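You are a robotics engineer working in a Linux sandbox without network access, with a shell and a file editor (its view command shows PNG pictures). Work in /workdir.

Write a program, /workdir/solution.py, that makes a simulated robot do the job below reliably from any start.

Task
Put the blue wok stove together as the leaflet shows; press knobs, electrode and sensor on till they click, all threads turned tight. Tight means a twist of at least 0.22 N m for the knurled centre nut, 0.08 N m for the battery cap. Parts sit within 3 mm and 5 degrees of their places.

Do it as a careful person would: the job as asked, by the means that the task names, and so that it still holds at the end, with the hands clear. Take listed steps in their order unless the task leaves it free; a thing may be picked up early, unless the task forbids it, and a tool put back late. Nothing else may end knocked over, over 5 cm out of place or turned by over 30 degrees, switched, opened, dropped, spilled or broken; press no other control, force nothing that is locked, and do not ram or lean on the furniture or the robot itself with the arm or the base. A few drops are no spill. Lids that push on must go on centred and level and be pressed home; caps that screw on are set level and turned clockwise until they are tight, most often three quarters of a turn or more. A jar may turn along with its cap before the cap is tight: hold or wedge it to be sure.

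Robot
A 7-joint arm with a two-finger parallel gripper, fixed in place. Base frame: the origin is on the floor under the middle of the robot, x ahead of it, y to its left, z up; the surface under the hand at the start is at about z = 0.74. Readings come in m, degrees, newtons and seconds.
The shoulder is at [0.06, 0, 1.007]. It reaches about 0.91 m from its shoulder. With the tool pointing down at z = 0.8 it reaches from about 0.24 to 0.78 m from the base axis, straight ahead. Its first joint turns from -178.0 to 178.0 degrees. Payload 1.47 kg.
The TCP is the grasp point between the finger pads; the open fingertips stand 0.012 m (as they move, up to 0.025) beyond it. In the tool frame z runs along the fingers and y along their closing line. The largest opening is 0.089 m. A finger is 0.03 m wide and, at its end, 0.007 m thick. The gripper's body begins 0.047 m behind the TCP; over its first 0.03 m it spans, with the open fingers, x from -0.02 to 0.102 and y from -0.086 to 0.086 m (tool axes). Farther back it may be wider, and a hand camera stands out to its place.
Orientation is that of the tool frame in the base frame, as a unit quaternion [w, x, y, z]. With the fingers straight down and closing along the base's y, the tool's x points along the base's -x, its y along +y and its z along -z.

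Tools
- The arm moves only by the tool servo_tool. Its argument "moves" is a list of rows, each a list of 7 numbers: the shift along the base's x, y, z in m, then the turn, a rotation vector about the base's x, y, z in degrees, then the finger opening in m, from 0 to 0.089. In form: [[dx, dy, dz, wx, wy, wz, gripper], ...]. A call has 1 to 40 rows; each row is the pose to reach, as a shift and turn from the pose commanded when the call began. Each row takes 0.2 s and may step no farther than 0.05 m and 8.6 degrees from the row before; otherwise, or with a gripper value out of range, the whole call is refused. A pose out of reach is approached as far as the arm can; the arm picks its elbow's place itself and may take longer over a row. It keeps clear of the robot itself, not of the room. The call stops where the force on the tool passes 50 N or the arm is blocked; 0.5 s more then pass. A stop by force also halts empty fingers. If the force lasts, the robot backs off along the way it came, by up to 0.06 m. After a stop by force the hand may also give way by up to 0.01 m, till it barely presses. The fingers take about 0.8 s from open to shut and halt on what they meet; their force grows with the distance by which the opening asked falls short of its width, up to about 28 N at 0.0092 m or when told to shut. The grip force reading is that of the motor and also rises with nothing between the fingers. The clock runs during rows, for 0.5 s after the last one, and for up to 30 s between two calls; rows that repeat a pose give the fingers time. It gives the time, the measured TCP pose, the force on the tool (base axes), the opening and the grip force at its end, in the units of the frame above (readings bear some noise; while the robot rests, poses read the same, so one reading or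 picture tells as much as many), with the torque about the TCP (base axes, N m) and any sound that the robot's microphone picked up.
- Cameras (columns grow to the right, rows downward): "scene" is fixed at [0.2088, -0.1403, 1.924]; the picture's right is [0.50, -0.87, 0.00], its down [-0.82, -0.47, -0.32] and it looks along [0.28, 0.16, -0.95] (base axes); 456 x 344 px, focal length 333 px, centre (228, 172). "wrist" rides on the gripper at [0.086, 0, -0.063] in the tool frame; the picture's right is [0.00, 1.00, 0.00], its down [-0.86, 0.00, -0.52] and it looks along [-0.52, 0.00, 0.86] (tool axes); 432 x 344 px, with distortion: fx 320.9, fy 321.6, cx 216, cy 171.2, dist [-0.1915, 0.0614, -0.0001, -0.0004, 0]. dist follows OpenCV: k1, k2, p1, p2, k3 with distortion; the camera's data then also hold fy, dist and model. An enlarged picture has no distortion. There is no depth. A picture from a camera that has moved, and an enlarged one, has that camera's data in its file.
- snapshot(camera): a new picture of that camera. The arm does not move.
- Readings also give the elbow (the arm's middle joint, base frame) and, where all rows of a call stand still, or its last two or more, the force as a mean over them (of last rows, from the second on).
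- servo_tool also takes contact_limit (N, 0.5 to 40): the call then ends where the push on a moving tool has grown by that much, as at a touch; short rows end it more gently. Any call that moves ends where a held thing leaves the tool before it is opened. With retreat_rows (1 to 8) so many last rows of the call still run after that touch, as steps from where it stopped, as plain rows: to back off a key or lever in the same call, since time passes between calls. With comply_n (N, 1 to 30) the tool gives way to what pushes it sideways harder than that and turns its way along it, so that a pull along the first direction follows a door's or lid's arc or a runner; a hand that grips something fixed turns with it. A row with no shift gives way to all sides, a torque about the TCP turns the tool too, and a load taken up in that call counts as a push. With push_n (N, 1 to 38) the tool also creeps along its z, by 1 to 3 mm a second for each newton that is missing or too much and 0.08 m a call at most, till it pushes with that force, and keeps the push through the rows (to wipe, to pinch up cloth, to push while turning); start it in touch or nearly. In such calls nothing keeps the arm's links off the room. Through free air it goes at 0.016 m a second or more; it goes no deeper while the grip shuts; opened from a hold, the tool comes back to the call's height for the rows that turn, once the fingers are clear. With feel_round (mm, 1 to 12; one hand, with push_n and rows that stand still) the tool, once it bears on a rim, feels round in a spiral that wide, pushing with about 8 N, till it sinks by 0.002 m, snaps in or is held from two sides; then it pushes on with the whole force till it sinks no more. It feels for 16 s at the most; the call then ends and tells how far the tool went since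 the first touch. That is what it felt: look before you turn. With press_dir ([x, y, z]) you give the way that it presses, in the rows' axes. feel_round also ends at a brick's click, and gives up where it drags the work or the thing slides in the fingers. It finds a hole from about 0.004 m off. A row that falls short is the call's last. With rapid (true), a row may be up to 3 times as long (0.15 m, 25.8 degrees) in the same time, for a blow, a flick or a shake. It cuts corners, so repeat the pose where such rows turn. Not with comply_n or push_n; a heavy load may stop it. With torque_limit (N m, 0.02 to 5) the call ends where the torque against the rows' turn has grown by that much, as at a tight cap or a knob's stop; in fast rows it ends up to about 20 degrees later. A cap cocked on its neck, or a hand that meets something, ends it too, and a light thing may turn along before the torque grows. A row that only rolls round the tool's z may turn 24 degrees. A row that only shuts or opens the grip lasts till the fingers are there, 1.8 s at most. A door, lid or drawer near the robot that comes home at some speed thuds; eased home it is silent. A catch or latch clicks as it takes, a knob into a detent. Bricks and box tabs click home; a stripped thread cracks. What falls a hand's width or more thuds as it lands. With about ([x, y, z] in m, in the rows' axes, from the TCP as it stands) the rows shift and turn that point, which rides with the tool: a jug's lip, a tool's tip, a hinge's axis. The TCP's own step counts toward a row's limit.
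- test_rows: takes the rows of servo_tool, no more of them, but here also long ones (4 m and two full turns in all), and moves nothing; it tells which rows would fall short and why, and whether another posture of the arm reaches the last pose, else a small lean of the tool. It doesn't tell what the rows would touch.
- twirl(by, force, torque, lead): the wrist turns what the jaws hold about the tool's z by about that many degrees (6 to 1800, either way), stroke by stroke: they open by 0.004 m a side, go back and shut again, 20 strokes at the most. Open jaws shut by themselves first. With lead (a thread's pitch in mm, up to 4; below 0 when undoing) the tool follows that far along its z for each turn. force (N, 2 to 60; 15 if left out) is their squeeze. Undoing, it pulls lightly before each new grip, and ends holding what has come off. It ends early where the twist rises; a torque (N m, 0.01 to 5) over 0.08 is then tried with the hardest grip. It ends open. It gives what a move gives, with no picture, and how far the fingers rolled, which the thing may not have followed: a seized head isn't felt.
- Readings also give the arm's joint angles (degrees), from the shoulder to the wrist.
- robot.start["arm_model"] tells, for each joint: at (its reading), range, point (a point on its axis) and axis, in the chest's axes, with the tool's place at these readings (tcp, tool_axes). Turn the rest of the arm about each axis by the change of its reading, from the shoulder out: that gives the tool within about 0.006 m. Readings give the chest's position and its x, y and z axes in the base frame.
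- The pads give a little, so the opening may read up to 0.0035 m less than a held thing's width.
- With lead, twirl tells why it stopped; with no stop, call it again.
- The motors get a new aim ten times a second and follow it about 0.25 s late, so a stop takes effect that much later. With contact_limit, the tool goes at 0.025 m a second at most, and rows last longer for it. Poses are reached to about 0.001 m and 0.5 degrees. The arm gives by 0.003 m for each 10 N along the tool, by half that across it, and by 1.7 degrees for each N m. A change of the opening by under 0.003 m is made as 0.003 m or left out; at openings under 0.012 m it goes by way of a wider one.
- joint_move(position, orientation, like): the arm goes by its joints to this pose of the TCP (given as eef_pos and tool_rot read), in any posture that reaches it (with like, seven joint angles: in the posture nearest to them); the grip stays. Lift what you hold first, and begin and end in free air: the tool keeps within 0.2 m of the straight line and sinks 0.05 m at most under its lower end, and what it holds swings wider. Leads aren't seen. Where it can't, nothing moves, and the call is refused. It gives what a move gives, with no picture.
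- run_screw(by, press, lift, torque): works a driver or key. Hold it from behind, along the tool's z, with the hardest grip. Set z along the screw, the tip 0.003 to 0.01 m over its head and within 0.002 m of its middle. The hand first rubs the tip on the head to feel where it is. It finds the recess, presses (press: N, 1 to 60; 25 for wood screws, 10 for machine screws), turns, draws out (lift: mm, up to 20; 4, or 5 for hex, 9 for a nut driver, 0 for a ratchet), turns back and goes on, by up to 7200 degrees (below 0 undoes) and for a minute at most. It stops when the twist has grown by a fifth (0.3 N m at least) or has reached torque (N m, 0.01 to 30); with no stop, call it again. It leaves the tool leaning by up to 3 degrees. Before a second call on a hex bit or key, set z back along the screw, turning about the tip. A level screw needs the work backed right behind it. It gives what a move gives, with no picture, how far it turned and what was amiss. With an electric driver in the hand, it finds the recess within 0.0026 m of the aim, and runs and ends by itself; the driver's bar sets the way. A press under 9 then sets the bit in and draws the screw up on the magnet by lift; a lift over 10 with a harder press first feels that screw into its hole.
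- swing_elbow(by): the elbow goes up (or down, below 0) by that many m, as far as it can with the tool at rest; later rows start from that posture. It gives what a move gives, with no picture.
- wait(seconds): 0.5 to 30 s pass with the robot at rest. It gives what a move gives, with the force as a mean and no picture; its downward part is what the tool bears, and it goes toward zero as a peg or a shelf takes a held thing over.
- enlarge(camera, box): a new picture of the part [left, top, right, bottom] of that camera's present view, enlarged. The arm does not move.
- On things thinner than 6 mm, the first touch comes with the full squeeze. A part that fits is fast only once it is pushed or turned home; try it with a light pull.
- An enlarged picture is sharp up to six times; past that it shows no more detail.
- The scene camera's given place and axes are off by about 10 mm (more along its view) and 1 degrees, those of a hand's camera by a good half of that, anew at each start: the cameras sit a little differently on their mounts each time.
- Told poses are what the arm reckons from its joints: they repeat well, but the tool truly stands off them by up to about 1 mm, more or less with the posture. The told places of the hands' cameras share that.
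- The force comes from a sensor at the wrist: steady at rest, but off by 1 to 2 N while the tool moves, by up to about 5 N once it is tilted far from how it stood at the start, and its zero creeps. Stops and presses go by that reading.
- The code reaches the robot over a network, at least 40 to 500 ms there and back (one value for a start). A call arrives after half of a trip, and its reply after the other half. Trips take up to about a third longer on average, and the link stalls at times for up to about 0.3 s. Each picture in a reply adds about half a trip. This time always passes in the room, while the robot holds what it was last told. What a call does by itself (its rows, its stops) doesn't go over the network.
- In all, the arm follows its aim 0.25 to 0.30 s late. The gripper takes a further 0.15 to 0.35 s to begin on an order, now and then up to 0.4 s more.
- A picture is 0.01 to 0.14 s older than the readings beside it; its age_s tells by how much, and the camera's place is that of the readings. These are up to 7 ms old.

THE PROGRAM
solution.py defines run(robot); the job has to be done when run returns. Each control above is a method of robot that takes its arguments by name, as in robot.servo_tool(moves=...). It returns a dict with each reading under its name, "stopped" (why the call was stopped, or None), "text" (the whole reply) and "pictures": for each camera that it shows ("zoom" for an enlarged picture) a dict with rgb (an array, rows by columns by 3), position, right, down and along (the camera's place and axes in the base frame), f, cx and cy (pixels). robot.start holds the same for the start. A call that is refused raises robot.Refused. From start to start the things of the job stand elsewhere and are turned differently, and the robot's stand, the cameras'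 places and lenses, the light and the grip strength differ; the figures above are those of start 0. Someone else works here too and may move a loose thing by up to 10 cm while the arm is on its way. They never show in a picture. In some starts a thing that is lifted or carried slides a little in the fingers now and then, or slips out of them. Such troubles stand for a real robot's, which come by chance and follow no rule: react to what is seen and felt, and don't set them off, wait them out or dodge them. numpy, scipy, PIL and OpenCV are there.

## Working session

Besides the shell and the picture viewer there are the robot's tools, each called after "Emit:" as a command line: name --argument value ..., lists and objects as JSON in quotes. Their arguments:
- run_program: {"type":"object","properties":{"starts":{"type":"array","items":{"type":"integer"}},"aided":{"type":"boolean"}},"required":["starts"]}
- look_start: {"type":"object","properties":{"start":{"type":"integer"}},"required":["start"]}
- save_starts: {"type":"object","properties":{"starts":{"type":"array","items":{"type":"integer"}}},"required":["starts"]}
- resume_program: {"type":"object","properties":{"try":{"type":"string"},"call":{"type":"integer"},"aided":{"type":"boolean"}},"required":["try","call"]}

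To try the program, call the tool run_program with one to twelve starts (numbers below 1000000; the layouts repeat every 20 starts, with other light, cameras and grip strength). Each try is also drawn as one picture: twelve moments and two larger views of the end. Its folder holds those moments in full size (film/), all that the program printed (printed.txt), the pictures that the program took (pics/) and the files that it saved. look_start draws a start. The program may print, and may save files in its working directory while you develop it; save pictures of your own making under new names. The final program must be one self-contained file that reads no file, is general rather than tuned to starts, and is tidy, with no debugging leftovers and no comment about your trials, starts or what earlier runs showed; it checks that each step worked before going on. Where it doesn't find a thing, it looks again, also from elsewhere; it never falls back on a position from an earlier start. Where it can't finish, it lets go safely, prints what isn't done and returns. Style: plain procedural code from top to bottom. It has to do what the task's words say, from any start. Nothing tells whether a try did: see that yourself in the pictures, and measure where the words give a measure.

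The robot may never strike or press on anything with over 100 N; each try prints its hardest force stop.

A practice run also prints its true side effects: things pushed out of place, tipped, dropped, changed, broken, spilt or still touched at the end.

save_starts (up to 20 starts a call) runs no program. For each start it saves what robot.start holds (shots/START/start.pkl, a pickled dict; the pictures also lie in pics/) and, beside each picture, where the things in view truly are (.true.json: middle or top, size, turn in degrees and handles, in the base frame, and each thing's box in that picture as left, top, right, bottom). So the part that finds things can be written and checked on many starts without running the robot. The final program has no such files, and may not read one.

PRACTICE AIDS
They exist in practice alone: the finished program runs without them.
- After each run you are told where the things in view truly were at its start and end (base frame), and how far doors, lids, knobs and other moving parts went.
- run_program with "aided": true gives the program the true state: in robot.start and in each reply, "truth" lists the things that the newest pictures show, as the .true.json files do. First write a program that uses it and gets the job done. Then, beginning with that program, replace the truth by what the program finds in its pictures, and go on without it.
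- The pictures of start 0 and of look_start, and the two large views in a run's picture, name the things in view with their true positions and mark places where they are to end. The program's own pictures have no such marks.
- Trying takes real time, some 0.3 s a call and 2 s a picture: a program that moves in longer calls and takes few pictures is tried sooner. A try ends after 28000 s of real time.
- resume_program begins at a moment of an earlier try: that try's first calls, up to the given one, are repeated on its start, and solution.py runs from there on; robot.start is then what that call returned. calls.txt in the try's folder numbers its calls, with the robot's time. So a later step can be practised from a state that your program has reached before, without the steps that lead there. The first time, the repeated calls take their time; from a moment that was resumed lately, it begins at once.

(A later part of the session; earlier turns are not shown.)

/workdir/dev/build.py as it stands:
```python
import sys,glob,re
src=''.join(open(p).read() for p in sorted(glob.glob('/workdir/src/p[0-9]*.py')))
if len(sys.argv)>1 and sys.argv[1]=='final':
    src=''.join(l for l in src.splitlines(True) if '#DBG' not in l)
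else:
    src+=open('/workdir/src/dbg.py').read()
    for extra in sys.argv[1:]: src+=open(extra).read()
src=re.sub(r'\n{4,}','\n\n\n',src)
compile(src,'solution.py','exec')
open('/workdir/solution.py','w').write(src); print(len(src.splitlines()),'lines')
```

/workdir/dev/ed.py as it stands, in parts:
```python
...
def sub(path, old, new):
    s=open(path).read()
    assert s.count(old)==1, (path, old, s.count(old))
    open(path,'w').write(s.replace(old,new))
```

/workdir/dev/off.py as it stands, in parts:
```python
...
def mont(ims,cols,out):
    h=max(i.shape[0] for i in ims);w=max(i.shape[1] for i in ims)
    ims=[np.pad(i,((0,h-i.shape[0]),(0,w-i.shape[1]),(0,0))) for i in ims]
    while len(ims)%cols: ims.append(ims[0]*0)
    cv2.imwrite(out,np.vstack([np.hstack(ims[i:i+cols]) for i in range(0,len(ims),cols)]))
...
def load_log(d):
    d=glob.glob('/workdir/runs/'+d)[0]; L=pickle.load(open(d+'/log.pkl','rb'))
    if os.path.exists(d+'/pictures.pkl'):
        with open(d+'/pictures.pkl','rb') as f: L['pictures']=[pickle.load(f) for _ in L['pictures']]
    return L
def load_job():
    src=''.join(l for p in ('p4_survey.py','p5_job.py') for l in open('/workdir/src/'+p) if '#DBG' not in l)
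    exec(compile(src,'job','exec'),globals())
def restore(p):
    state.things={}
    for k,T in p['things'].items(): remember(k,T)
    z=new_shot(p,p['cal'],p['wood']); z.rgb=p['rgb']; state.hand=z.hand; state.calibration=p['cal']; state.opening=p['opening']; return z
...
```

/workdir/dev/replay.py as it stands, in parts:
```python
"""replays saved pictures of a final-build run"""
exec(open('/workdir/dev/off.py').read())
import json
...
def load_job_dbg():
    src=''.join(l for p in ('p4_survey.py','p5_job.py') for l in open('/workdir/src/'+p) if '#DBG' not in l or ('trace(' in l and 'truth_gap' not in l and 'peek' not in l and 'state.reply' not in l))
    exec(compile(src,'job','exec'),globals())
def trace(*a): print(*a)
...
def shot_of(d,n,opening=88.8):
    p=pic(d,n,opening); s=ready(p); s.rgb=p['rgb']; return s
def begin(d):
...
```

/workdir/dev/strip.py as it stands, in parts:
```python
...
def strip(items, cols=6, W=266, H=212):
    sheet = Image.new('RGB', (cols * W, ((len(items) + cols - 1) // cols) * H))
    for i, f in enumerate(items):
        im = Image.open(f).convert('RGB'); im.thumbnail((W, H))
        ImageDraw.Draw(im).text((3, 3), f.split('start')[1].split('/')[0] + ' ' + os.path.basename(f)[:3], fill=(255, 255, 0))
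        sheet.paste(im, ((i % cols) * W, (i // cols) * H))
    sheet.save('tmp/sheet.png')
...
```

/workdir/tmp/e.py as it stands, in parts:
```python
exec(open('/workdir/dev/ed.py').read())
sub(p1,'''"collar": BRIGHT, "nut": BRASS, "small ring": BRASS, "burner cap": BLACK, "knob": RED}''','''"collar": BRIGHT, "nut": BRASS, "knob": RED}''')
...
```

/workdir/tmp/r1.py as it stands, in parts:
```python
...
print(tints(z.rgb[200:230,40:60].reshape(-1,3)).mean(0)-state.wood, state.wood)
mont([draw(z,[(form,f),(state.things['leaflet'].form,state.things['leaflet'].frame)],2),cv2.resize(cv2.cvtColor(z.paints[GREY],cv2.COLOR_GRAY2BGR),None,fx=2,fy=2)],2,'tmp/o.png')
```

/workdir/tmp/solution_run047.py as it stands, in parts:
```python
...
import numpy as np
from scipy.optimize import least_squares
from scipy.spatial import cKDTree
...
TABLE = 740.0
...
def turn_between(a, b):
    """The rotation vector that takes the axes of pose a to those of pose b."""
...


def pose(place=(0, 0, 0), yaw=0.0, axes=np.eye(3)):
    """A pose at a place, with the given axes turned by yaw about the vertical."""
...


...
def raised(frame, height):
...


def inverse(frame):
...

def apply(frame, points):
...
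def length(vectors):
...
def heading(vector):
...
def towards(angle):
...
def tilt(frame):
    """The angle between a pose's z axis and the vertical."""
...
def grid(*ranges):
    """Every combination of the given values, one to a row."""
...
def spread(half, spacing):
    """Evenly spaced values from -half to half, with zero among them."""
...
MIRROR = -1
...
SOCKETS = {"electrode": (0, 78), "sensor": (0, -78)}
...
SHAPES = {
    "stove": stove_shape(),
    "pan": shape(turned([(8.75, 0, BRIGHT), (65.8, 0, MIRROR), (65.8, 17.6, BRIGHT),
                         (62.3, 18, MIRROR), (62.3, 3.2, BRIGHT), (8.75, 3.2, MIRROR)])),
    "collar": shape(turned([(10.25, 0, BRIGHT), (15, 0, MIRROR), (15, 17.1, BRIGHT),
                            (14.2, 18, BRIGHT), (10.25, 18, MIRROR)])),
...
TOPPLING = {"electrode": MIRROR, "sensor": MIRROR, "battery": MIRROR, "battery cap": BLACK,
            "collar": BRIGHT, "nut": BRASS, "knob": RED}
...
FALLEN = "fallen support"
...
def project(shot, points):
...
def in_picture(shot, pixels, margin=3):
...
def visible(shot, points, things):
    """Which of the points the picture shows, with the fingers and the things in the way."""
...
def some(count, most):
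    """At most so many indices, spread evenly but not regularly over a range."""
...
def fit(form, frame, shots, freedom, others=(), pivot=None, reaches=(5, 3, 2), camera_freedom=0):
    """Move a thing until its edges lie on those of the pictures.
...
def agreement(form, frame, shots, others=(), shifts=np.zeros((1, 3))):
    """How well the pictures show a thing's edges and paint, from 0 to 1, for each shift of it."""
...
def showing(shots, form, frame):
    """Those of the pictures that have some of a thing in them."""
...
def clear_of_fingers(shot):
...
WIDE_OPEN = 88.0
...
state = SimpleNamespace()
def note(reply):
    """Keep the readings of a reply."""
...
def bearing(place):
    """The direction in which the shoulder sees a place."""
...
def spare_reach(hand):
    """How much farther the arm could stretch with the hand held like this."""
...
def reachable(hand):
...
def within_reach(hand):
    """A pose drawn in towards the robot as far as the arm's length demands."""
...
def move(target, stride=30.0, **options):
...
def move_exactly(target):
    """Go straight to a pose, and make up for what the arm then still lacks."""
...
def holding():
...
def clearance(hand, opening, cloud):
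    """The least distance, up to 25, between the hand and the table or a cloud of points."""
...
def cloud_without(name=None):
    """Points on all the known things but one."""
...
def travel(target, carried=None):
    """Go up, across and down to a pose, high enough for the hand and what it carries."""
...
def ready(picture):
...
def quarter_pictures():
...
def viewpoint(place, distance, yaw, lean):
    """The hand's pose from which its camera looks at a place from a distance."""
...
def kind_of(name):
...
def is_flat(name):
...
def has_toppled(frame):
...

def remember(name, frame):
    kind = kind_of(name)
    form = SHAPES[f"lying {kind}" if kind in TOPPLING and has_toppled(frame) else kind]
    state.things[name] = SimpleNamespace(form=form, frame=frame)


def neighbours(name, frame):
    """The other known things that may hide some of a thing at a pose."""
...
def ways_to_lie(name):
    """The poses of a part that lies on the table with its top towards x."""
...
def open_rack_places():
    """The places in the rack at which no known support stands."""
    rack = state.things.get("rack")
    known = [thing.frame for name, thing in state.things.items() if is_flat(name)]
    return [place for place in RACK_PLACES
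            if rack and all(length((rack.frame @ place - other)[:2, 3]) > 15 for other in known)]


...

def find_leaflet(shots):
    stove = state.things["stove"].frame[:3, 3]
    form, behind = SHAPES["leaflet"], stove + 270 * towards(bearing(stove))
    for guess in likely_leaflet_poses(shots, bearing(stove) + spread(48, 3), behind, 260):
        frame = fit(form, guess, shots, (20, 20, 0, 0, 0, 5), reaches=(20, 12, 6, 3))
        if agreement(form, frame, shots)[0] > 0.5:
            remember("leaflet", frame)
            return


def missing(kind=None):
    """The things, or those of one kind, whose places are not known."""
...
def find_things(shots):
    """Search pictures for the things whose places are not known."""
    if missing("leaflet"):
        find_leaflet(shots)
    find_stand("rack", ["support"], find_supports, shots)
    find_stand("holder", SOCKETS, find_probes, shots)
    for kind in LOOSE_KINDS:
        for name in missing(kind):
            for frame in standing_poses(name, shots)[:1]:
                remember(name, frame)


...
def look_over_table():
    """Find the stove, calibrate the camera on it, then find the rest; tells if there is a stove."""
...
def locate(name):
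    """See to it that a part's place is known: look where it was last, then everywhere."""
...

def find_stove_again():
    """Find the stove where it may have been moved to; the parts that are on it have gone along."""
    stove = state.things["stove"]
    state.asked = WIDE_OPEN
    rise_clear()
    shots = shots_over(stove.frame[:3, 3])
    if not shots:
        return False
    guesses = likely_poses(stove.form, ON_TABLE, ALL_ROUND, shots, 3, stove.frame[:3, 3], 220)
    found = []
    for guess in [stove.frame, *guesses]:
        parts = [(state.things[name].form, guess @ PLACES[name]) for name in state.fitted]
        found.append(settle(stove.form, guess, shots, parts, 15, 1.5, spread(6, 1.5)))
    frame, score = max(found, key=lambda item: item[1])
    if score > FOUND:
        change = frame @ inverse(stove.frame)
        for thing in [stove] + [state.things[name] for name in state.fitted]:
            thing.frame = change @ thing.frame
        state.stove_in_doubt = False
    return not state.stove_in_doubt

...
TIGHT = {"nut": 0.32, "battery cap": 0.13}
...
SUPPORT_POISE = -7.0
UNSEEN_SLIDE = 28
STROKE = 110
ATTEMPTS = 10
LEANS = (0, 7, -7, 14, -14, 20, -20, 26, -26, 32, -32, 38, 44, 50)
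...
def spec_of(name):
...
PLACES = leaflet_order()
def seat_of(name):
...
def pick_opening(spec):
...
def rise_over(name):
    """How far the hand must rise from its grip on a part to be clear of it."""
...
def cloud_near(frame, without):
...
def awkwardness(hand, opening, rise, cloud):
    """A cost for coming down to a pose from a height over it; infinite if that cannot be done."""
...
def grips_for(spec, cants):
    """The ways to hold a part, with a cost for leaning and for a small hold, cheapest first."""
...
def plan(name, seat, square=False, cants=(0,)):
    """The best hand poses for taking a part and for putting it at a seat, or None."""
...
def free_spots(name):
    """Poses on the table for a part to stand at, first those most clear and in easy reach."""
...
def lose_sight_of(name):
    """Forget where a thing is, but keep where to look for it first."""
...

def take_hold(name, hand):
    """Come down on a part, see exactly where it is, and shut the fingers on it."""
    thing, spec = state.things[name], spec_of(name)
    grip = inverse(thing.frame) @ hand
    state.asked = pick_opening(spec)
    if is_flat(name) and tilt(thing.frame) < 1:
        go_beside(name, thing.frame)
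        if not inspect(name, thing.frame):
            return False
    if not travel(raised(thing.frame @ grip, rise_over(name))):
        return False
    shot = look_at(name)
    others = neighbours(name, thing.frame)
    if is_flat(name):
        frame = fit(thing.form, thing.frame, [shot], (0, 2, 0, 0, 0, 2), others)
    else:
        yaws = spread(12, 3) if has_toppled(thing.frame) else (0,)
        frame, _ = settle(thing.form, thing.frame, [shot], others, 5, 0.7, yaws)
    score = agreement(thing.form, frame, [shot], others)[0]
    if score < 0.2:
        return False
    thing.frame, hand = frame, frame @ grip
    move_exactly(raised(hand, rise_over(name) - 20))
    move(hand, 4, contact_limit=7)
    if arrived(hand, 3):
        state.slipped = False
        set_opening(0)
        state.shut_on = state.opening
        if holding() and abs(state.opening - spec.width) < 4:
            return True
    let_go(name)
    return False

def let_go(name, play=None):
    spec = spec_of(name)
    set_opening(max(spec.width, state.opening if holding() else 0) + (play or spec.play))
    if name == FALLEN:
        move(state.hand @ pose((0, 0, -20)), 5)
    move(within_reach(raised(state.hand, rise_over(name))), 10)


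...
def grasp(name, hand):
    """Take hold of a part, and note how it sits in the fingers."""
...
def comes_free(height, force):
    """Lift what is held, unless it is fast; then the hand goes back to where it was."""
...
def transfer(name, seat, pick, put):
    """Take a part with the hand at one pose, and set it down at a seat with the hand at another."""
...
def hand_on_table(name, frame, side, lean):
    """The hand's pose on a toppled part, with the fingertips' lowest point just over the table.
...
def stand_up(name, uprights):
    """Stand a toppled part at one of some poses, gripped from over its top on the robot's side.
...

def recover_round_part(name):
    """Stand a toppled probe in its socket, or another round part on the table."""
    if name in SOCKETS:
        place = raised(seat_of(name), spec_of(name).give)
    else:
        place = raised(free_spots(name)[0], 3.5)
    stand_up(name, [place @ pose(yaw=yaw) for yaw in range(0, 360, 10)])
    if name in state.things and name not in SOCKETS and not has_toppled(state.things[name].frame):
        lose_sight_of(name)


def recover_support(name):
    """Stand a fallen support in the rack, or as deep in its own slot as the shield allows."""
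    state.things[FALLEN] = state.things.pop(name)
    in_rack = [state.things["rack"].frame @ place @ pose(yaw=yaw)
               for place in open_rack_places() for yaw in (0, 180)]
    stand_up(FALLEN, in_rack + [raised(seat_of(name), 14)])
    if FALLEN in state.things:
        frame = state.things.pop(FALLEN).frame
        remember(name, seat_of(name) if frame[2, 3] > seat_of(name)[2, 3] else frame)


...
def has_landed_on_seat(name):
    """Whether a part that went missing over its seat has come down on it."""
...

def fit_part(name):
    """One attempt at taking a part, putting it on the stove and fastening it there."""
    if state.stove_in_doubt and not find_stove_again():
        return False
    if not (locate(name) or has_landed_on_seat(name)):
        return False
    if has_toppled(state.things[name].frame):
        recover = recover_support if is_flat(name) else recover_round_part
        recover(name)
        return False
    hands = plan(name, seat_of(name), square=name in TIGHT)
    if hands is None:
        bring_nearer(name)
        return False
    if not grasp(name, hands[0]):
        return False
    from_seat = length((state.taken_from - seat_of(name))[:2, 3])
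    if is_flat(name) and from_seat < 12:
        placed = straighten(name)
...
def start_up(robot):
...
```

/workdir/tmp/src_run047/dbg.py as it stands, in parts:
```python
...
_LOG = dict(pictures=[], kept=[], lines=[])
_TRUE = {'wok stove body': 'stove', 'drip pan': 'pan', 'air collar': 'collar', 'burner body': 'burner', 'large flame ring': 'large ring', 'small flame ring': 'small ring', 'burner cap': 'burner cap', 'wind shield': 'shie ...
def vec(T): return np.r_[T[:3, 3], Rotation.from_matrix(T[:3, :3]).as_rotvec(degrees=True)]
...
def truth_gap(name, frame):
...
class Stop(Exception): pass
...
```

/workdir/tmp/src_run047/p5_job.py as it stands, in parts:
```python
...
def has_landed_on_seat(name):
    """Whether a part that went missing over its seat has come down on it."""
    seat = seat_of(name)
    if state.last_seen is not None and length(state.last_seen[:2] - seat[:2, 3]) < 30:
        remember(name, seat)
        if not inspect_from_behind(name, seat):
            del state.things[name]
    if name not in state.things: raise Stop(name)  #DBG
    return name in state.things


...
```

```bash
cd /workdir && cp tmp/solution_run047.py solution.py; grep -H "^DROP\|^SKIP\|Traceback" runs/049_*/trace.txt | sed 's/runs\/049_start//; s/\/trace.txt:DROP//; s/\.0\b//g' | sort -k2,3 > tmp/drops049.txt; python3 - <<'E'
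import re
ok={}
for l in open('/workdir/tmp/drops049.txt'):
    m=re.match(r'(\d+) (.*?) \| (\S+) \| pics (\d+) \| true (.*) \| found (.*)',l)
    if not m: print(l.strip()); continue
    st,name,how,n,true,found=m.groups(); true=eval(true); found=eval(found); kind=name.rstrip(' 1234')
    good = true and found and abs(true[1]-found[0])<4 and found[1]<5
    ok.setdefault(kind,[0,0,0]); ok[kind][0]+=1
    if good: ok[kind][1]+=1; ok[kind][2]+= found[0]>45
    else: print(st,name,how,'p'+n,true,found)
print(ok)
E
```

```text
3/trace.txt:SKIP battery cap
4 battery cap 1/3 p46 None None
5 battery cap 2/1 p105 None (0, None)
6 battery cap 3/1 p50 None None
6 battery 3/0 p109 None None
2/trace.txt:SKIP burner
0/trace.txt:SKIP burner cap
3 burner cap 3/0 p64 ([-17, 12, 13], 79, [-8, 49]) None
6 burner cap 2/1 p42 None None
3/trace.txt:SKIP collar
0 electrode 2/2 p96 ([-4, 10, 2], 26, [9, 67]) None
2 electrode 3/0 p34 ([15, -4, 12], 0, [20, 76]) None
4 electrode 2/0 p94 None None
6 electrode 2/0 p125 None None
7 electrode 2/2 p61 None None
0 knob 1 1/1 p85 None None
1 knob 1 3/0 p61 None (90, None)
3 knob 1 2/3 p106 None None
4 knob 1 3/1 p141 None (90, None)
5 knob 1 1/5 p145 None None
6 knob 1 3/0 p95 None None
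7 knob 1 2/1 p88 None None
0 knob 2 2/1 p110 None (0, None)
1 knob 2 1/5 p71 None None
3/trace.txt:SKIP knob 2
4 knob 2 3/0 p151 None None
5 knob 2 1/3 p47 None None
0 knob 3 3/1 p125 ([-33, 135, 0], 0, [0, 22]) None
1 knob 3 2/0 p87 None (0, None)
3 knob 3 1/2 p76 None (0, None)
4 knob 3 2/1 p153 ([1, 0, 0], 0, [0, 22]) None
5 knob 3 1/4 p63 None (0, None)
6 knob 3 2/3 p127 None None
7 knob 3 1/1 p163 None None
1 large ring 3/1 p116 ([66, -151, 13], 12, [-5, 56]) None
3 large ring 3/1 p133 ([99, -142, 12], 11, [-1, 50]) None
7 large ring 3/0 p131 ([108, -77, 37], 41, [-12, 112]) None
1 nut 3/1 p47 ([-657, -561, -740], 0, [-740, -719]) None
6 nut 1/1 p84 None None
3 sensor 3/1 p34 ([-5, 132, -30], 90, [-2, 15]) None
4 sensor 1/4 p162 None None
6 sensor 1/1 p34 None None
2 small ring 3/1 p87 ([44, -10, 0], 180, [0, 20]) (0, 1)
0 support 1 3/0 p63 ([36, 62, -53], 88, [-3, 24]) (90, 7)
1 support 1 3/1 p138 ([-35, 4, -36], 64, [-35, 88]) None
2 support 1 1/5 p70 ([-4, 3, -1], 6, [6, 118]) (0, 1)
3 support 1 1/3 p42 ([-4, 0, 0], 4, [8, 117]) (0, 6)
4 support 1 2/3 p72 ([1, 1, 1], 5, [12, 115]) None
7/trace.txt:SKIP support 1
0 support 2 2/1 p153 ([0, 1, 1], 6, [6, 118]) (0, 2)
1 support 2 3/0 p96 ([-18, 37, -36], 64, [-35, 88]) None
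2 support 2 2/3 p64 ([-1, 5, -1], 7, [6, 118]) (0, 5)
3 support 2 2/2 p85 ([-4, -19, 11], 24, [24, 124]) None
7 support 2 3/0 p90 ([-4, 29, 19], 20, [32, 132]) None
0 support 3 3/1 p133 ([-38, 63, -36], 64, [-35, 88]) (90, 117)
2 support 3 1/3 p131 ([0, 1, 1], 3, [12, 115]) (0, 5)
3/trace.txt:SKIP support 3
4 support 3 2/0 p96 ([-15, -11, 11], 19, [22, 126]) None
7 support 3 2/0 p137 ([3, -1, 2], 5, [12, 115]) (0, 1)
2 support 4 3/1 p150 ([-41, 66, -50], 103, [-3, 29]) None
6 support 4 3/0 p111 ([13, 16, 0], 0, [12, 115]) None
7 support 4 3/0 p111 ([-9, 24, -1], 12, [9, 116]) None
{'battery cap': [7, 4, 0], 'battery': [8, 7, 4], 'burner cap': [7, 5, 0], 'burner': [7, 7, 0], 'collar': [7, 7, 0], 'electrode': [8, 3, 2], 'knob': [23, 5, 1], 'large ring': [8, 5, 0], 'nut': [8, 6, 1], 'pan': [8, 8, 0], 'sensor': [8, 5, 1], 'shield': [8, 8, 0], 'small ring': [8, 7, 0], 'support': [30, 13, 0]}
```

```bash
cd /workdir && cat > tmp/v1.py <<'E'
exec(open('/workdir/dev/off.py').read()); load_job()
cases=[(0,63),(1,138),(2,70),(4,72),(1,96),(3,85),(7,90),(0,133),(4,96),(2,150),(6,111),(7,111),(0,96),(2,34),(3,64),(1,116),(3,133),(7,131)]
ims=[]
for st,n in cases:
    L=load_log(f'049_start{st}'); P=L['pictures'][n:n+4]
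    line_=[l for l in open('tmp/drops049.txt') if l.startswith(f'{st} ') and f'pics {n} ' in l][0]
    name=line_.split(' | ')[0][2:]; d=eval(line_.split('| true ')[1].split(' | ')[0])
    prev=L['pictures'][n-1]; c=apply(prev['things'][name],SHAPES[kind_of(name)].middle)+d[0]
    best=None
    for p in P:
        z=restore(p); u=project(z,c[None])[0]; m=min(u.min(),(z.size-u).min())
        if best is None or m>best[0]: best=(m,z,u)
    _,z,u=best; im=np.pad(z.rgb[:,:,::-1],((200,200),(200,200),(0,0)))[int(u[1])+110:int(u[1])+290,int(u[0])+110:int(u[0])+290]
    im=cv2.resize(im,(264,264),interpolation=cv2.INTER_CUBIC); cv2.putText(im,f'{st} p{n} t{d[1]}',(3,14),0,.5,(0,255,255)); ims.append(im)
mont(ims,6,'tmp/o.png')
E
python3 tmp/v1.py
```

```text
(no output)
```

View /workdir/tmp/o.png

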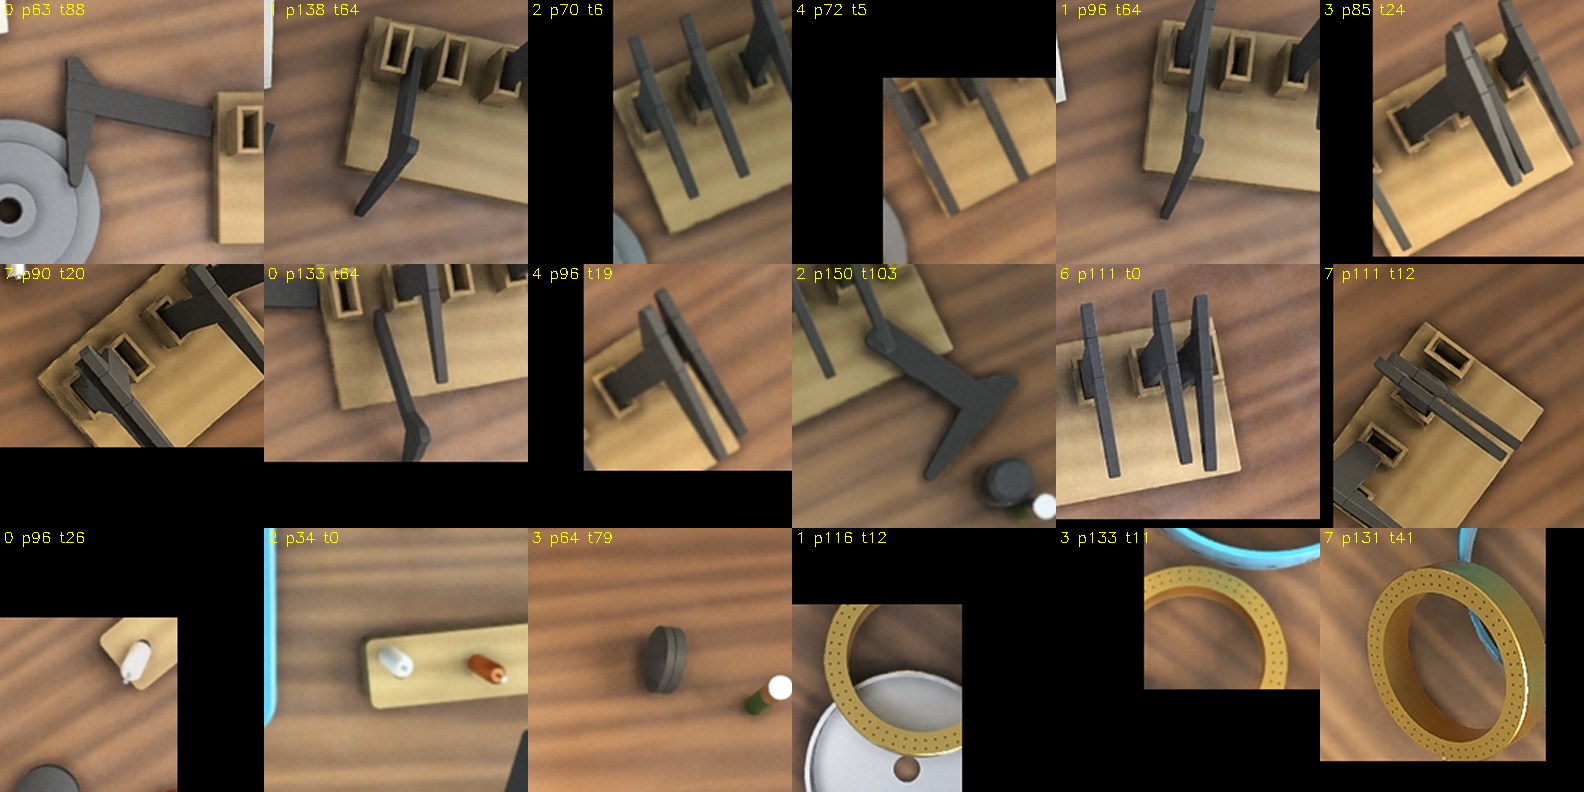

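```bash
cd /workdir && cat dev/ed.py && cat > tmp/e1.py <<'E'
exec(open('/workdir/dev/ed.py').read())
sub(p0,'from scipy.optimize import least_squares','from scipy.ndimage import gaussian_filter\nfrom scipy.optimize import least_squares')
open(p2,'a').write('''

def paint_in_space(views, paints, points):
    """How well the views that show some points agree that they bear one of the paints."""
    votes, voters = np.zeros((2, len(points)))
    for view in views:
        vote, shown = np.zeros(len(points)), np.zeros(len(points), bool)
        for shot in view:
            pixels = project(shot, points)
            within = np.flatnonzero(in_picture(shot, pixels, 0))
            u, v = np.round(pixels[within]).astype(int).T
            clear = clear_of_fingers(shot)[v, u] > 0
            vote[within[clear]] = shot.paints[paints].max(0)[v, u][clear] / 255
            shown[within[clear]] = True
        votes, voters = votes + vote, voters + shown
    return (votes / np.maximum(voters, 3)) ** 3


def likely_free_poses(form, views, centre, cloud):
    """Poses of any kind near a centre that put a thing on its paints, apart from a cloud."""
    cell, chance = 3.0, np.random.default_rng(0)
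    ranges = *(centre[:2, None] + spread(165, cell)), TABLE + np.arange(-6, 170, cell)
    places, sizes = grid(*ranges), np.array([len(values) for values in ranges])
    paints = np.setdiff1d(form.skin[:, 6], MIRROR).astype(int)
    space = paint_in_space(views, paints, places) * (places[:, 2] > TABLE)
    painted = np.flatnonzero(space > 0.1)
    space[painted[cKDTree(cloud).query(places[painted])[0] < 4]] = 0
    space = space.reshape(sizes)
    space = gaussian_filter(space, 0.8) - 0.7 * gaussian_filter(space, 5)
    skin = form.skin[some(len(form.skin), 50), :3] - form.middle

    def scores(turns, middles):
        points = np.swapaxes(turns.as_matrix() @ skin.T, 1, 2) + middles[:, None]
        cells = np.clip(np.round((points - places[0]) / cell).astype(int), 0, sizes - 1)
        return space[tuple(np.moveaxis(cells, -1, 0))].mean(1) * (turns.apply([0, 0, 1])[:, 2] > -0.5)

    weights = np.maximum(space.ravel(), 1e-3) ** 4
    turns = Rotation.from_quat(chance.normal(size=(40000, 4)))
    middles = (chance.choice(places, len(turns), p=weights / weights.sum())
               - turns.apply(chance.choice(skin, len(turns))))
    for count, jolt in zip(np.geomspace(4000, 300, 70).astype(int), np.geomspace(6, 0.7, 70)):
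        merits = scores(turns, middles)
        best = np.argsort(-merits)[:count]
        turns, middles = turns[best], middles[best]
        jolts = chance.normal(0, jolt, (2, count, 3))
        tried = Rotation.from_rotvec(2 * jolts[0], degrees=True) * turns, middles + 0.6 * jolts[1]
        better = scores(*tried) > merits[best]
        turns[better], middles[better] = tried[0][better], tried[1][better]

    frames, marks = [], [[0, 0, 0], form.middle, [0, 0, form.height]]
    for index in np.argsort(-scores(turns, middles)):
        frame = pose(middles[index], axes=turns[index].as_matrix()) @ pose(-form.middle)
        if all(length(apply(frame - other, marks)).max() > 6 for other in frames):
            frames.append(frame)
    return frames[:12]
''')
sub(p4,'''def remember(name, frame):
    kind = kind_of(name)
    form = SHAPES[f"lying {kind}" if kind in TOPPLING and has_toppled(frame) else kind]
    state.things[name] = SimpleNamespace(form=form, frame=frame)
''','''def form_at(name, frame):
    kind = kind_of(name)
    return SHAPES[f"lying {kind}" if kind in TOPPLING and has_toppled(frame) else kind]


def remember(name, frame, askew=False):
    state.things[name] = SimpleNamespace(form=form_at(name, frame), frame=frame, askew=askew)
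''')
sub(p4,'''def find_leaflet(shots):
''','''def leaflet_in_doubt(shots):
    """Whether the leaflet's place is unknown, or pictures of that place do not show it."""
    if "leaflet" not in state.things:
        return True
    leaflet = state.things["leaflet"]
    foot = apply(leaflet.frame, grid([0], spread(200, 20), [2]))
    return (np.any([visible(shot, foot, ()) for shot in shots], 0).mean() > 0.6
            and agreement(leaflet.form, leaflet.frame, shots)[0] < 0.4)


def find_leaflet(shots):
''')
sub(p4,'''    if missing("leaflet"):
''','''    if leaflet_in_doubt(shots):
''')
sub(p4,'''def find_stove_again():
''','''def close_views(place):
    """Sets of close pictures of a place, from those sides that the hand can get to."""
    cloud, views = cloud_without(), []
    for roll, lean in ((35, 0), (90, 0), (140, 0), (180, 31.2), (220, 0), (270, 0), (325, 0)):
        hand = viewpoint(np.r_[place[:2], TABLE + 40], 340, bearing(place) + roll, lean)
        hand = pose(-towards(bearing(place)) * 1.3 * max(0, 10 - spare_reach(hand))) @ hand
        if reachable(hand) and clearance(hand, WIDE_OPEN, cloud) > 20 and travel(hand):
            views.append([ready(picture) for picture in quarter_pictures()])
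    return views


def find_askew(name, views):
    """Search views of where a part was last for any pose of it: it may lean or lie on something."""
    found, shots = [], sum(views, [])
    for guess in likely_free_poses(SHAPES[kind_of(name)], views, state.last_seen, cloud_without()):
        form, others = form_at(name, guess), neighbours(name, guess)
        near = showing(shots, form, guess)
        frame = fit(form, guess, near, np.full(6, 4), others, pose(apply(guess, form.middle)),
                    reaches=(9, 5, 3, 2))
        found.append((agreement(form, frame, near, others)[0], frame))
    score, frame = max(found, key=lambda item: item[0])
    trace('  ASKEW', name, len(views), apply(frame, SHAPES[kind_of(name)].middle), round(tilt(frame)), [round(float(s), 2) for s, _ in found])  #DBG
    if score > 0.3:
        remember(name, frame, askew=True)
    return name in state.things


def find_stove_again():
''')
E
python3 tmp/e1.py && cat > tmp/r3.py <<'E'
exec(open('/workdir/dev/replay.py').read())
d='047_start191'; begin(d)
b=state.things.pop('burner').frame; state.last_seen=np.array([456,-478,800.])
shots=[shot_of(d,n) for n in (116,117,118,119)]
L=state.things['leaflet']; print(vec(L.frame),agreement(L.form,L.frame,shots))
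find_things(shots)
print(agreement(L.form,state.things['leaflet'].frame,shots))
for name in ('pan','collar'): remember(name,seat_of(name))
print(plan('burner',seat_of('burner')) is not None)
d='047_start192'; begin(d)
for name in list(PLACES)[:12]: remember(name,seat_of(name)); state.fitted.append(name)
state.last_seen=state.things.pop('support 3').frame[:3,3]
views=[[shot_of(d,n) for n in g] for g in ((445,446,447,448),(458,459,460,461),(472,473,474,475))]
t=time.time(); print(find_askew('support 3',views), time.time()-t)
E
python3 tmp/r3.py | grep -v "view\|found [a-k,m-z]"; python3 -c "import scipy;print(scipy.__version__)"
```

```text
p0,p1,p2,p3,p4,p5=['/workdir/src/'+n for n in ('p0_head.py','p1_shapes.py','p2_vision.py','p3_motion.py','p4_survey.py','p5_job.py')]
def sub(path, old, new):
    s=open(path).read()
    assert s.count(old)==1, (path, old, s.count(old))
    open(path,'w').write(s.replace(old,new))
[ 592.25 -484.37  740.      0.      0.    -39.87] [0.01]
  found leaflet [ 616.7  -515.66  -31.41]
[0.74]
1.16.1Traceback (most recent call last):
  File "/workdir/tmp/r3.py", line 9, in <module>
    print(plan('burner',seat_of('burner')) is not None)
          ~~~~^^^^^^^^^^^^^^^^^^^^^^^^^^^^
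  File "job", line 554, in plan
NameError: name 'info' is not defined
```

```bash
cd /workdir && sed -i "s/and 'state.reply' not in l))/and 'state.reply' not in l) or 'info = ' in l)/" dev/replay.py && python3 tmp/r3.py | grep -v "view\|found [a-k,m-z]"
```

```text
[ 592.25 -484.37  740.      0.      0.    -39.87] [0.01]
  found leaflet [ 616.7  -515.66  -31.41]
[0.74]
  plan burner [7.0, 0.0, 0.0, 181.0, 181.0, 25.0, 12.8] 6.8
True
stove [535.53  29.63 731.64   0.46   0.2    0.67] 0.7030351474325459
calibrated [-3.29  0.21 -8.96  0.01  0.56 -0.56] [-3.05 -0.01 -8.55 -0.01  0.53 -0.57] [534.53  26.78 740.     0.     0.     1.25] [0.71]
  found leaflet [756.87  19.93  -0.41]
  found large ring [(array([391.09, 472.01,   0.  ]), 0.8)]
  ASKEW support 3 3 [ 607.69 -386.77  801.86] 10 [0.13, 0.12, 0.5, 0.09, 0.13, 0.23, 0.12, 0.1, 0.04, 0.07, 0.07, 0.03]
True 2.1100332736968994
```

```bash
cd /workdir && cat > tmp/e2.py <<'E'
exec(open('/workdir/dev/ed.py').read())
sub(p5,'''def take_hold(name, hand):
    """Come down on a part, see exactly where it is, and shut the fingers on it."""
    thing, spec = state.things[name], spec_of(name)
    grip = inverse(thing.frame) @ hand
    state.asked = pick_opening(spec)
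    if is_flat(name) and tilt(thing.frame) < 1:
''','''def hover_over(name, grip):
    """Come down to just over a part and see exactly where it is; tells if it is there."""
    thing = state.things[name]
    if is_flat(name) and tilt(thing.frame) < 1:
''')
sub(p5,'''    thing.frame, hand = frame, frame @ grip
    move_exactly(raised(hand, rise_over(name) - 20))
    move(hand, 4, contact_limit=7)
''','''    thing.frame = frame
    move_exactly(raised(frame @ grip, rise_over(name) - 20))
    return True


def take_hold(name, hand):
    """Shut the fingers on a part, coming from above, or along the fingers if it lies askew."""
    thing, spec = state.things[name], spec_of(name)
    grip = inverse(thing.frame) @ hand
    state.asked = pick_opening(spec)
    if not (travel(hand @ pose((0, 0, -RUN_IN))) if thing.askew else hover_over(name, grip)):
        return False
    hand = thing.frame @ grip
    move(hand, 4, contact_limit=7)
''')
sub(p5,'''    if name == FALLEN:
        move(state.hand @ pose((0, 0, -20)), 5)
''','''    if name == FALLEN or state.things[name].askew:
        move(state.hand @ pose((0, 0, -20)), 5)
''')
sub(p5,'UNSEEN_SLIDE = 28\n','UNSEEN_SLIDE = 28\nRUN_IN = 45\n')
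sub(p5,'''def recover_round_part(name):
    """Stand a toppled probe in its socket, or another round part on the table."""
    if name in SOCKETS:
        place = raised(seat_of(name), spec_of(name).give)
    else:
        place = raised(free_spots(name)[0], 3.5)
    stand_up(name, [place @ pose(yaw=yaw) for yaw in range(0, 360, 10)])
''','''def way_out(name, grips, seats):
    """The cost, seat and hand poses of the best way to take a part that lies askew to a seat."""
    frame, opening = state.things[name].frame, pick_opening(spec_of(name))

    def cost(hand, cloud, run_in=()):
        slant, cant = 180 - tilt(hand), np.degrees(np.arcsin(abs(hand[2, 1])))
        way_in = (clearance(hand @ pose((0, 0, -back)), opening, cloud) for back in run_in)
        if slant > 58 or cant > 32 or any(gap < 0.7 for gap in way_in):
            return np.inf
        return awkwardness(hand, opening, RUN_IN, cloud) + slant / 15 + cant / 8

    near = cloud_near(frame, name)
    picks = [(cost(frame @ grip, near, range(10, RUN_IN, 10)), grip) for grip in grips]
    picks = sorted((pick for pick in picks if pick[0] < np.inf), key=lambda pick: pick[0])[:40]
    ways = [(np.inf,)]
    for extra, seat in seats:
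        near = cloud_near(seat, name)
        ways += [(extra + effort + cost(seat @ grip, near), seat, frame @ grip, seat @ grip)
                 for effort, grip in picks]
    best = min(ways, key=lambda way: way[0])
    trace('  WAY OUT', name, len(picks), round(best[0], 1), len(best) > 1 and (round(tilt(best[1])), round(180 - tilt(best[2])), round(180 - tilt(best[3]))))  #DBG
    return best


def free_from_askew(name, uprights):
    """Stand a part that lies askew at one of some poses, or else lay it flat on the table.

    It is gripped as if it stood, or as if it lay on the table. Tells if there is a way to do so.
    """
    form, spot = state.things[name].form, free_spots(name)[0]
    spins = [pose(yaw=yaw) for yaw in range(0, 360, 180 if form is SHAPES[FALLEN] else 15)]
    seats, grips = [(0, seat) for seat in uprights], []
    if name != FALLEN:
        grips += [grip for _, grip in grips_for(spec_of(name), [0])]
    if kind_of(name) in (FALLEN, *TOPPLING):
        rests = ways_to_lie("support" if name == FALLEN else name)
        grips += [inverse(rests[0]) @ hand_on_table(name, rests[0], side, lean) @ pose((0, 0, depth))
                  for side, lean, depth in grid((0, 180), spread(48, 16), (0, 5))]
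        seats += [(5, pose((*spot[:2, 3], 0), yaw) @ pose((-form.height / 2, 0, 0)) @ rest)
                  for yaw in range(0, 360, 20) for rest in rests]
    cost, *way = way_out(name, [spin @ grip for spin in spins for grip in grips], seats)
    if way:
        transfer(name, *way)
    return bool(way)


def recover_round_part(name):
    """Stand a probe in its socket, or another round part on the table."""
    if name in SOCKETS:
        place = raised(seat_of(name), spec_of(name).give)
    else:
        place = raised(free_spots(name)[0], 3.5)
    recover = free_from_askew if state.things[name].askew else stand_up
    recover(name, [place @ pose(yaw=yaw) for yaw in range(0, 360, 10)])
''')
sub(p5,'''    state.things[FALLEN] = state.things.pop(name)
    in_rack = [state.things["rack"].frame @ place @ pose(yaw=yaw)
               for place in open_rack_places() for yaw in (0, 180)]
    stand_up(FALLEN, in_rack + [raised(seat_of(name), 14)])
    if FALLEN in state.things:
        frame = state.things.pop(FALLEN).frame
        remember(name, seat_of(name) if frame[2, 3] > seat_of(name)[2, 3] else frame)
''','''    askew = state.things[name].askew
    in_rack = [state.things["rack"].frame @ place @ pose(yaw=yaw)
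               for place in open_rack_places() for yaw in (0, 180)]
    if askew and free_from_askew(name, in_rack):
        return
    state.things[FALLEN] = state.things.pop(name)
    recover = free_from_askew if askew else stand_up
    recover(FALLEN, in_rack + [raised(seat_of(name), 14)])
    if FALLEN in state.things:
        thing = state.things[name] = state.things.pop(FALLEN)
        if not thing.askew and thing.frame[2, 3] > seat_of(name)[2, 3]:
            thing.frame = seat_of(name)
''')
sub(p4,'''    known = [thing.frame for name, thing in state.things.items() if is_flat(name)]
''','''    known = [thing.frame for name, thing in state.things.items()
             if is_flat(name) and not thing.askew]
''')
sub(p5,'''    if name not in state.things: raise Stop(name)  #DBG
''','')
sub(p5,'''def fit_part(name):
    """One attempt at taking a part, putting it on the stove and fastening it there."""
    if state.stove_in_doubt and not find_stove_again():
        return False
    if not (locate(name) or has_landed_on_seat(name)):
        return False
    if has_toppled(state.things[name].frame):
        recover = recover_support if is_flat(name) else recover_round_part
        recover(name)
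        return False
''','''def stands_ready(name):
    """Whether a part stands where it is known to; if not, a step is taken towards that."""
    if not (locate(name) or has_landed_on_seat(name) or find_askew(name)):
        raise Stop(name)  #DBG
        return False
    thing = state.things[name]
    if not (thing.askew or has_toppled(thing.frame)):
        return True
    recover = recover_support if is_flat(name) else recover_round_part
    recover(name)
    if name in state.things and state.things[name].askew:
        lose_sight_of(name)
    return False


def fit_part(name):
    """One attempt at taking a part, putting it on the stove and fastening it there."""
    if (state.stove_in_doubt and not find_stove_again()) or not stands_ready(name):
        return False
''')
sub(p4,'''def find_askew(name, views):
    """Search views of where a part was last for any pose of it: it may lean or lie on something."""
    found, shots = [], sum(views, [])
''','''def find_askew(name):
    """Look round where a part was last for any pose of it, as it may lean or lie on something."""
    views = [] if state.last_seen is None else close_views(state.last_seen)
    if len(views) < 2:
        return False
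    found, shots = [], sum(views, [])
''')
E
python3 tmp/e2.py && cat > tmp/x_drops.py <<'E'

rng = np.random.default_rng()
SURVEYS_ALL = SURVEYS
def true_near(name, place):
    c = [t for t in state.seen_truth if _TRUE.get(t['name']) == kind_of(name)]
    others = [apply(t.frame, t.form.middle) for k, t in state.things.items() if k != name and kind_of(k) == kind_of(name)]
    c = [t for t in c if all(length(np.array(t['centre']) * 1000 - o) > 7 for o in others)]
    return min(c, key=lambda t: length(np.array(t['centre']) * 1000 - place), default=None)
_tp = take_picture
def take_picture(box):
    p = _tp(box); state.seen_truth = getattr(state, 'seen_truth', []) + (state.truth or []); return p
def drop_along(path, at):
    rows = [[*((aim - state.hand)[:3, 3] / 1000), *turn_between(state.hand, aim), 0.0 if i < at else min(88, state.opening + 6) / 1000] for i, aim in enumerate(path)]
    state.asked = min(88, state.opening + 6)
    note(state.robot.servo_tool(moves=np.array(rows).tolist()))
def drop_one(name, put):
    comes_free(35, 15)
    if not holding(): return 'real'
    h = rng.uniform(0, 60)
    start = pose(np.r_[rng.normal(0, 4, 2), h]) @ state.hand
    move(within_reach(start))
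    v = np.r_[rng.normal(0, 3, 2), 10] if rng.random() < .6 else towards(heading((put - state.hand)[:3, 3])) * rng.uniform(5, 25)
    way = [within_reach(pose(v * k) @ state.hand) for k in (1, 2, 3, 4)]
    if not all(clearance(w, state.opening + 6, cloud_without(name)) > 5 for w in way) or h < 50 and v[2] == 0 and is_flat(name): way = [pose((0, 0, 10 * k)) @ state.hand for k in (1, 2, 3)]
    drop_along(way + way[-1:] * 3, 0)
    return f'{h:.0f}/{length(v[:2]):.0f}'
_fa = find_askew
def find_askew(name):
    state.seen_truth = []; n0 = len(_LOG['pictures']); last = state.last_seen
    ok = _fa(name); t = true_near(name, last); th = state.things.get(name)
    trace('SEARCH', name, '| pics', n0, len(_LOG['pictures']), '| last', last.tolist(), '| true', t and ((np.array(t['centre']) * 1000).tolist(), t['tilt']), '| found', th and (round(tilt(th.frame)), t and round(float(length(apply(th.frame, th.form.middle) - np.array(t['centre']) * 1000)), 1)))
    return ok
def _run(robot):
    global SURVEYS
    start_up(robot); look_over_table()
    for name in DROPS:
        if name not in state.things or has_toppled(state.things[name].frame): continue
        hands = plan(name, seat_of(name), square=name in TIGHT)
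        if not hands or not grasp(name, hands[0]): trace('SKIP', name); continue
        how = drop_one(name, hands[1])
        state.things[name].frame = state.hand @ state.in_hand
        lose_sight_of(name); robot.wait(seconds=1)
        trace('DROP', name, how)
        b = bearing(state.last_seen) - state.middle
        SURVEYS = (((b - 18, b + 18), 450), ((), 0))
        steps = []
        for k in range(5):
            try: ok = stands_ready(name)
            except Stop: steps.append('none'); ok = False; break
            if ok: break
            steps.append(name in state.things and round(tilt(state.things[name].frame)))
        trace('RESULT', name, ok, steps, name in state.things and truth_gap(name, state.things[name].frame))
        if not ok and is_flat(name): DROPS[:] = [n if not is_flat(n) else '' for n in DROPS]
DROPS = ['support 1', 'electrode', 'support 2', 'sensor', 'support 1', 'support 3', 'burner cap', 'support 4', 'support 2', 'support 3']
E
python3 dev/build.py tmp/x_drops.py
```

```text
2378 lines
```

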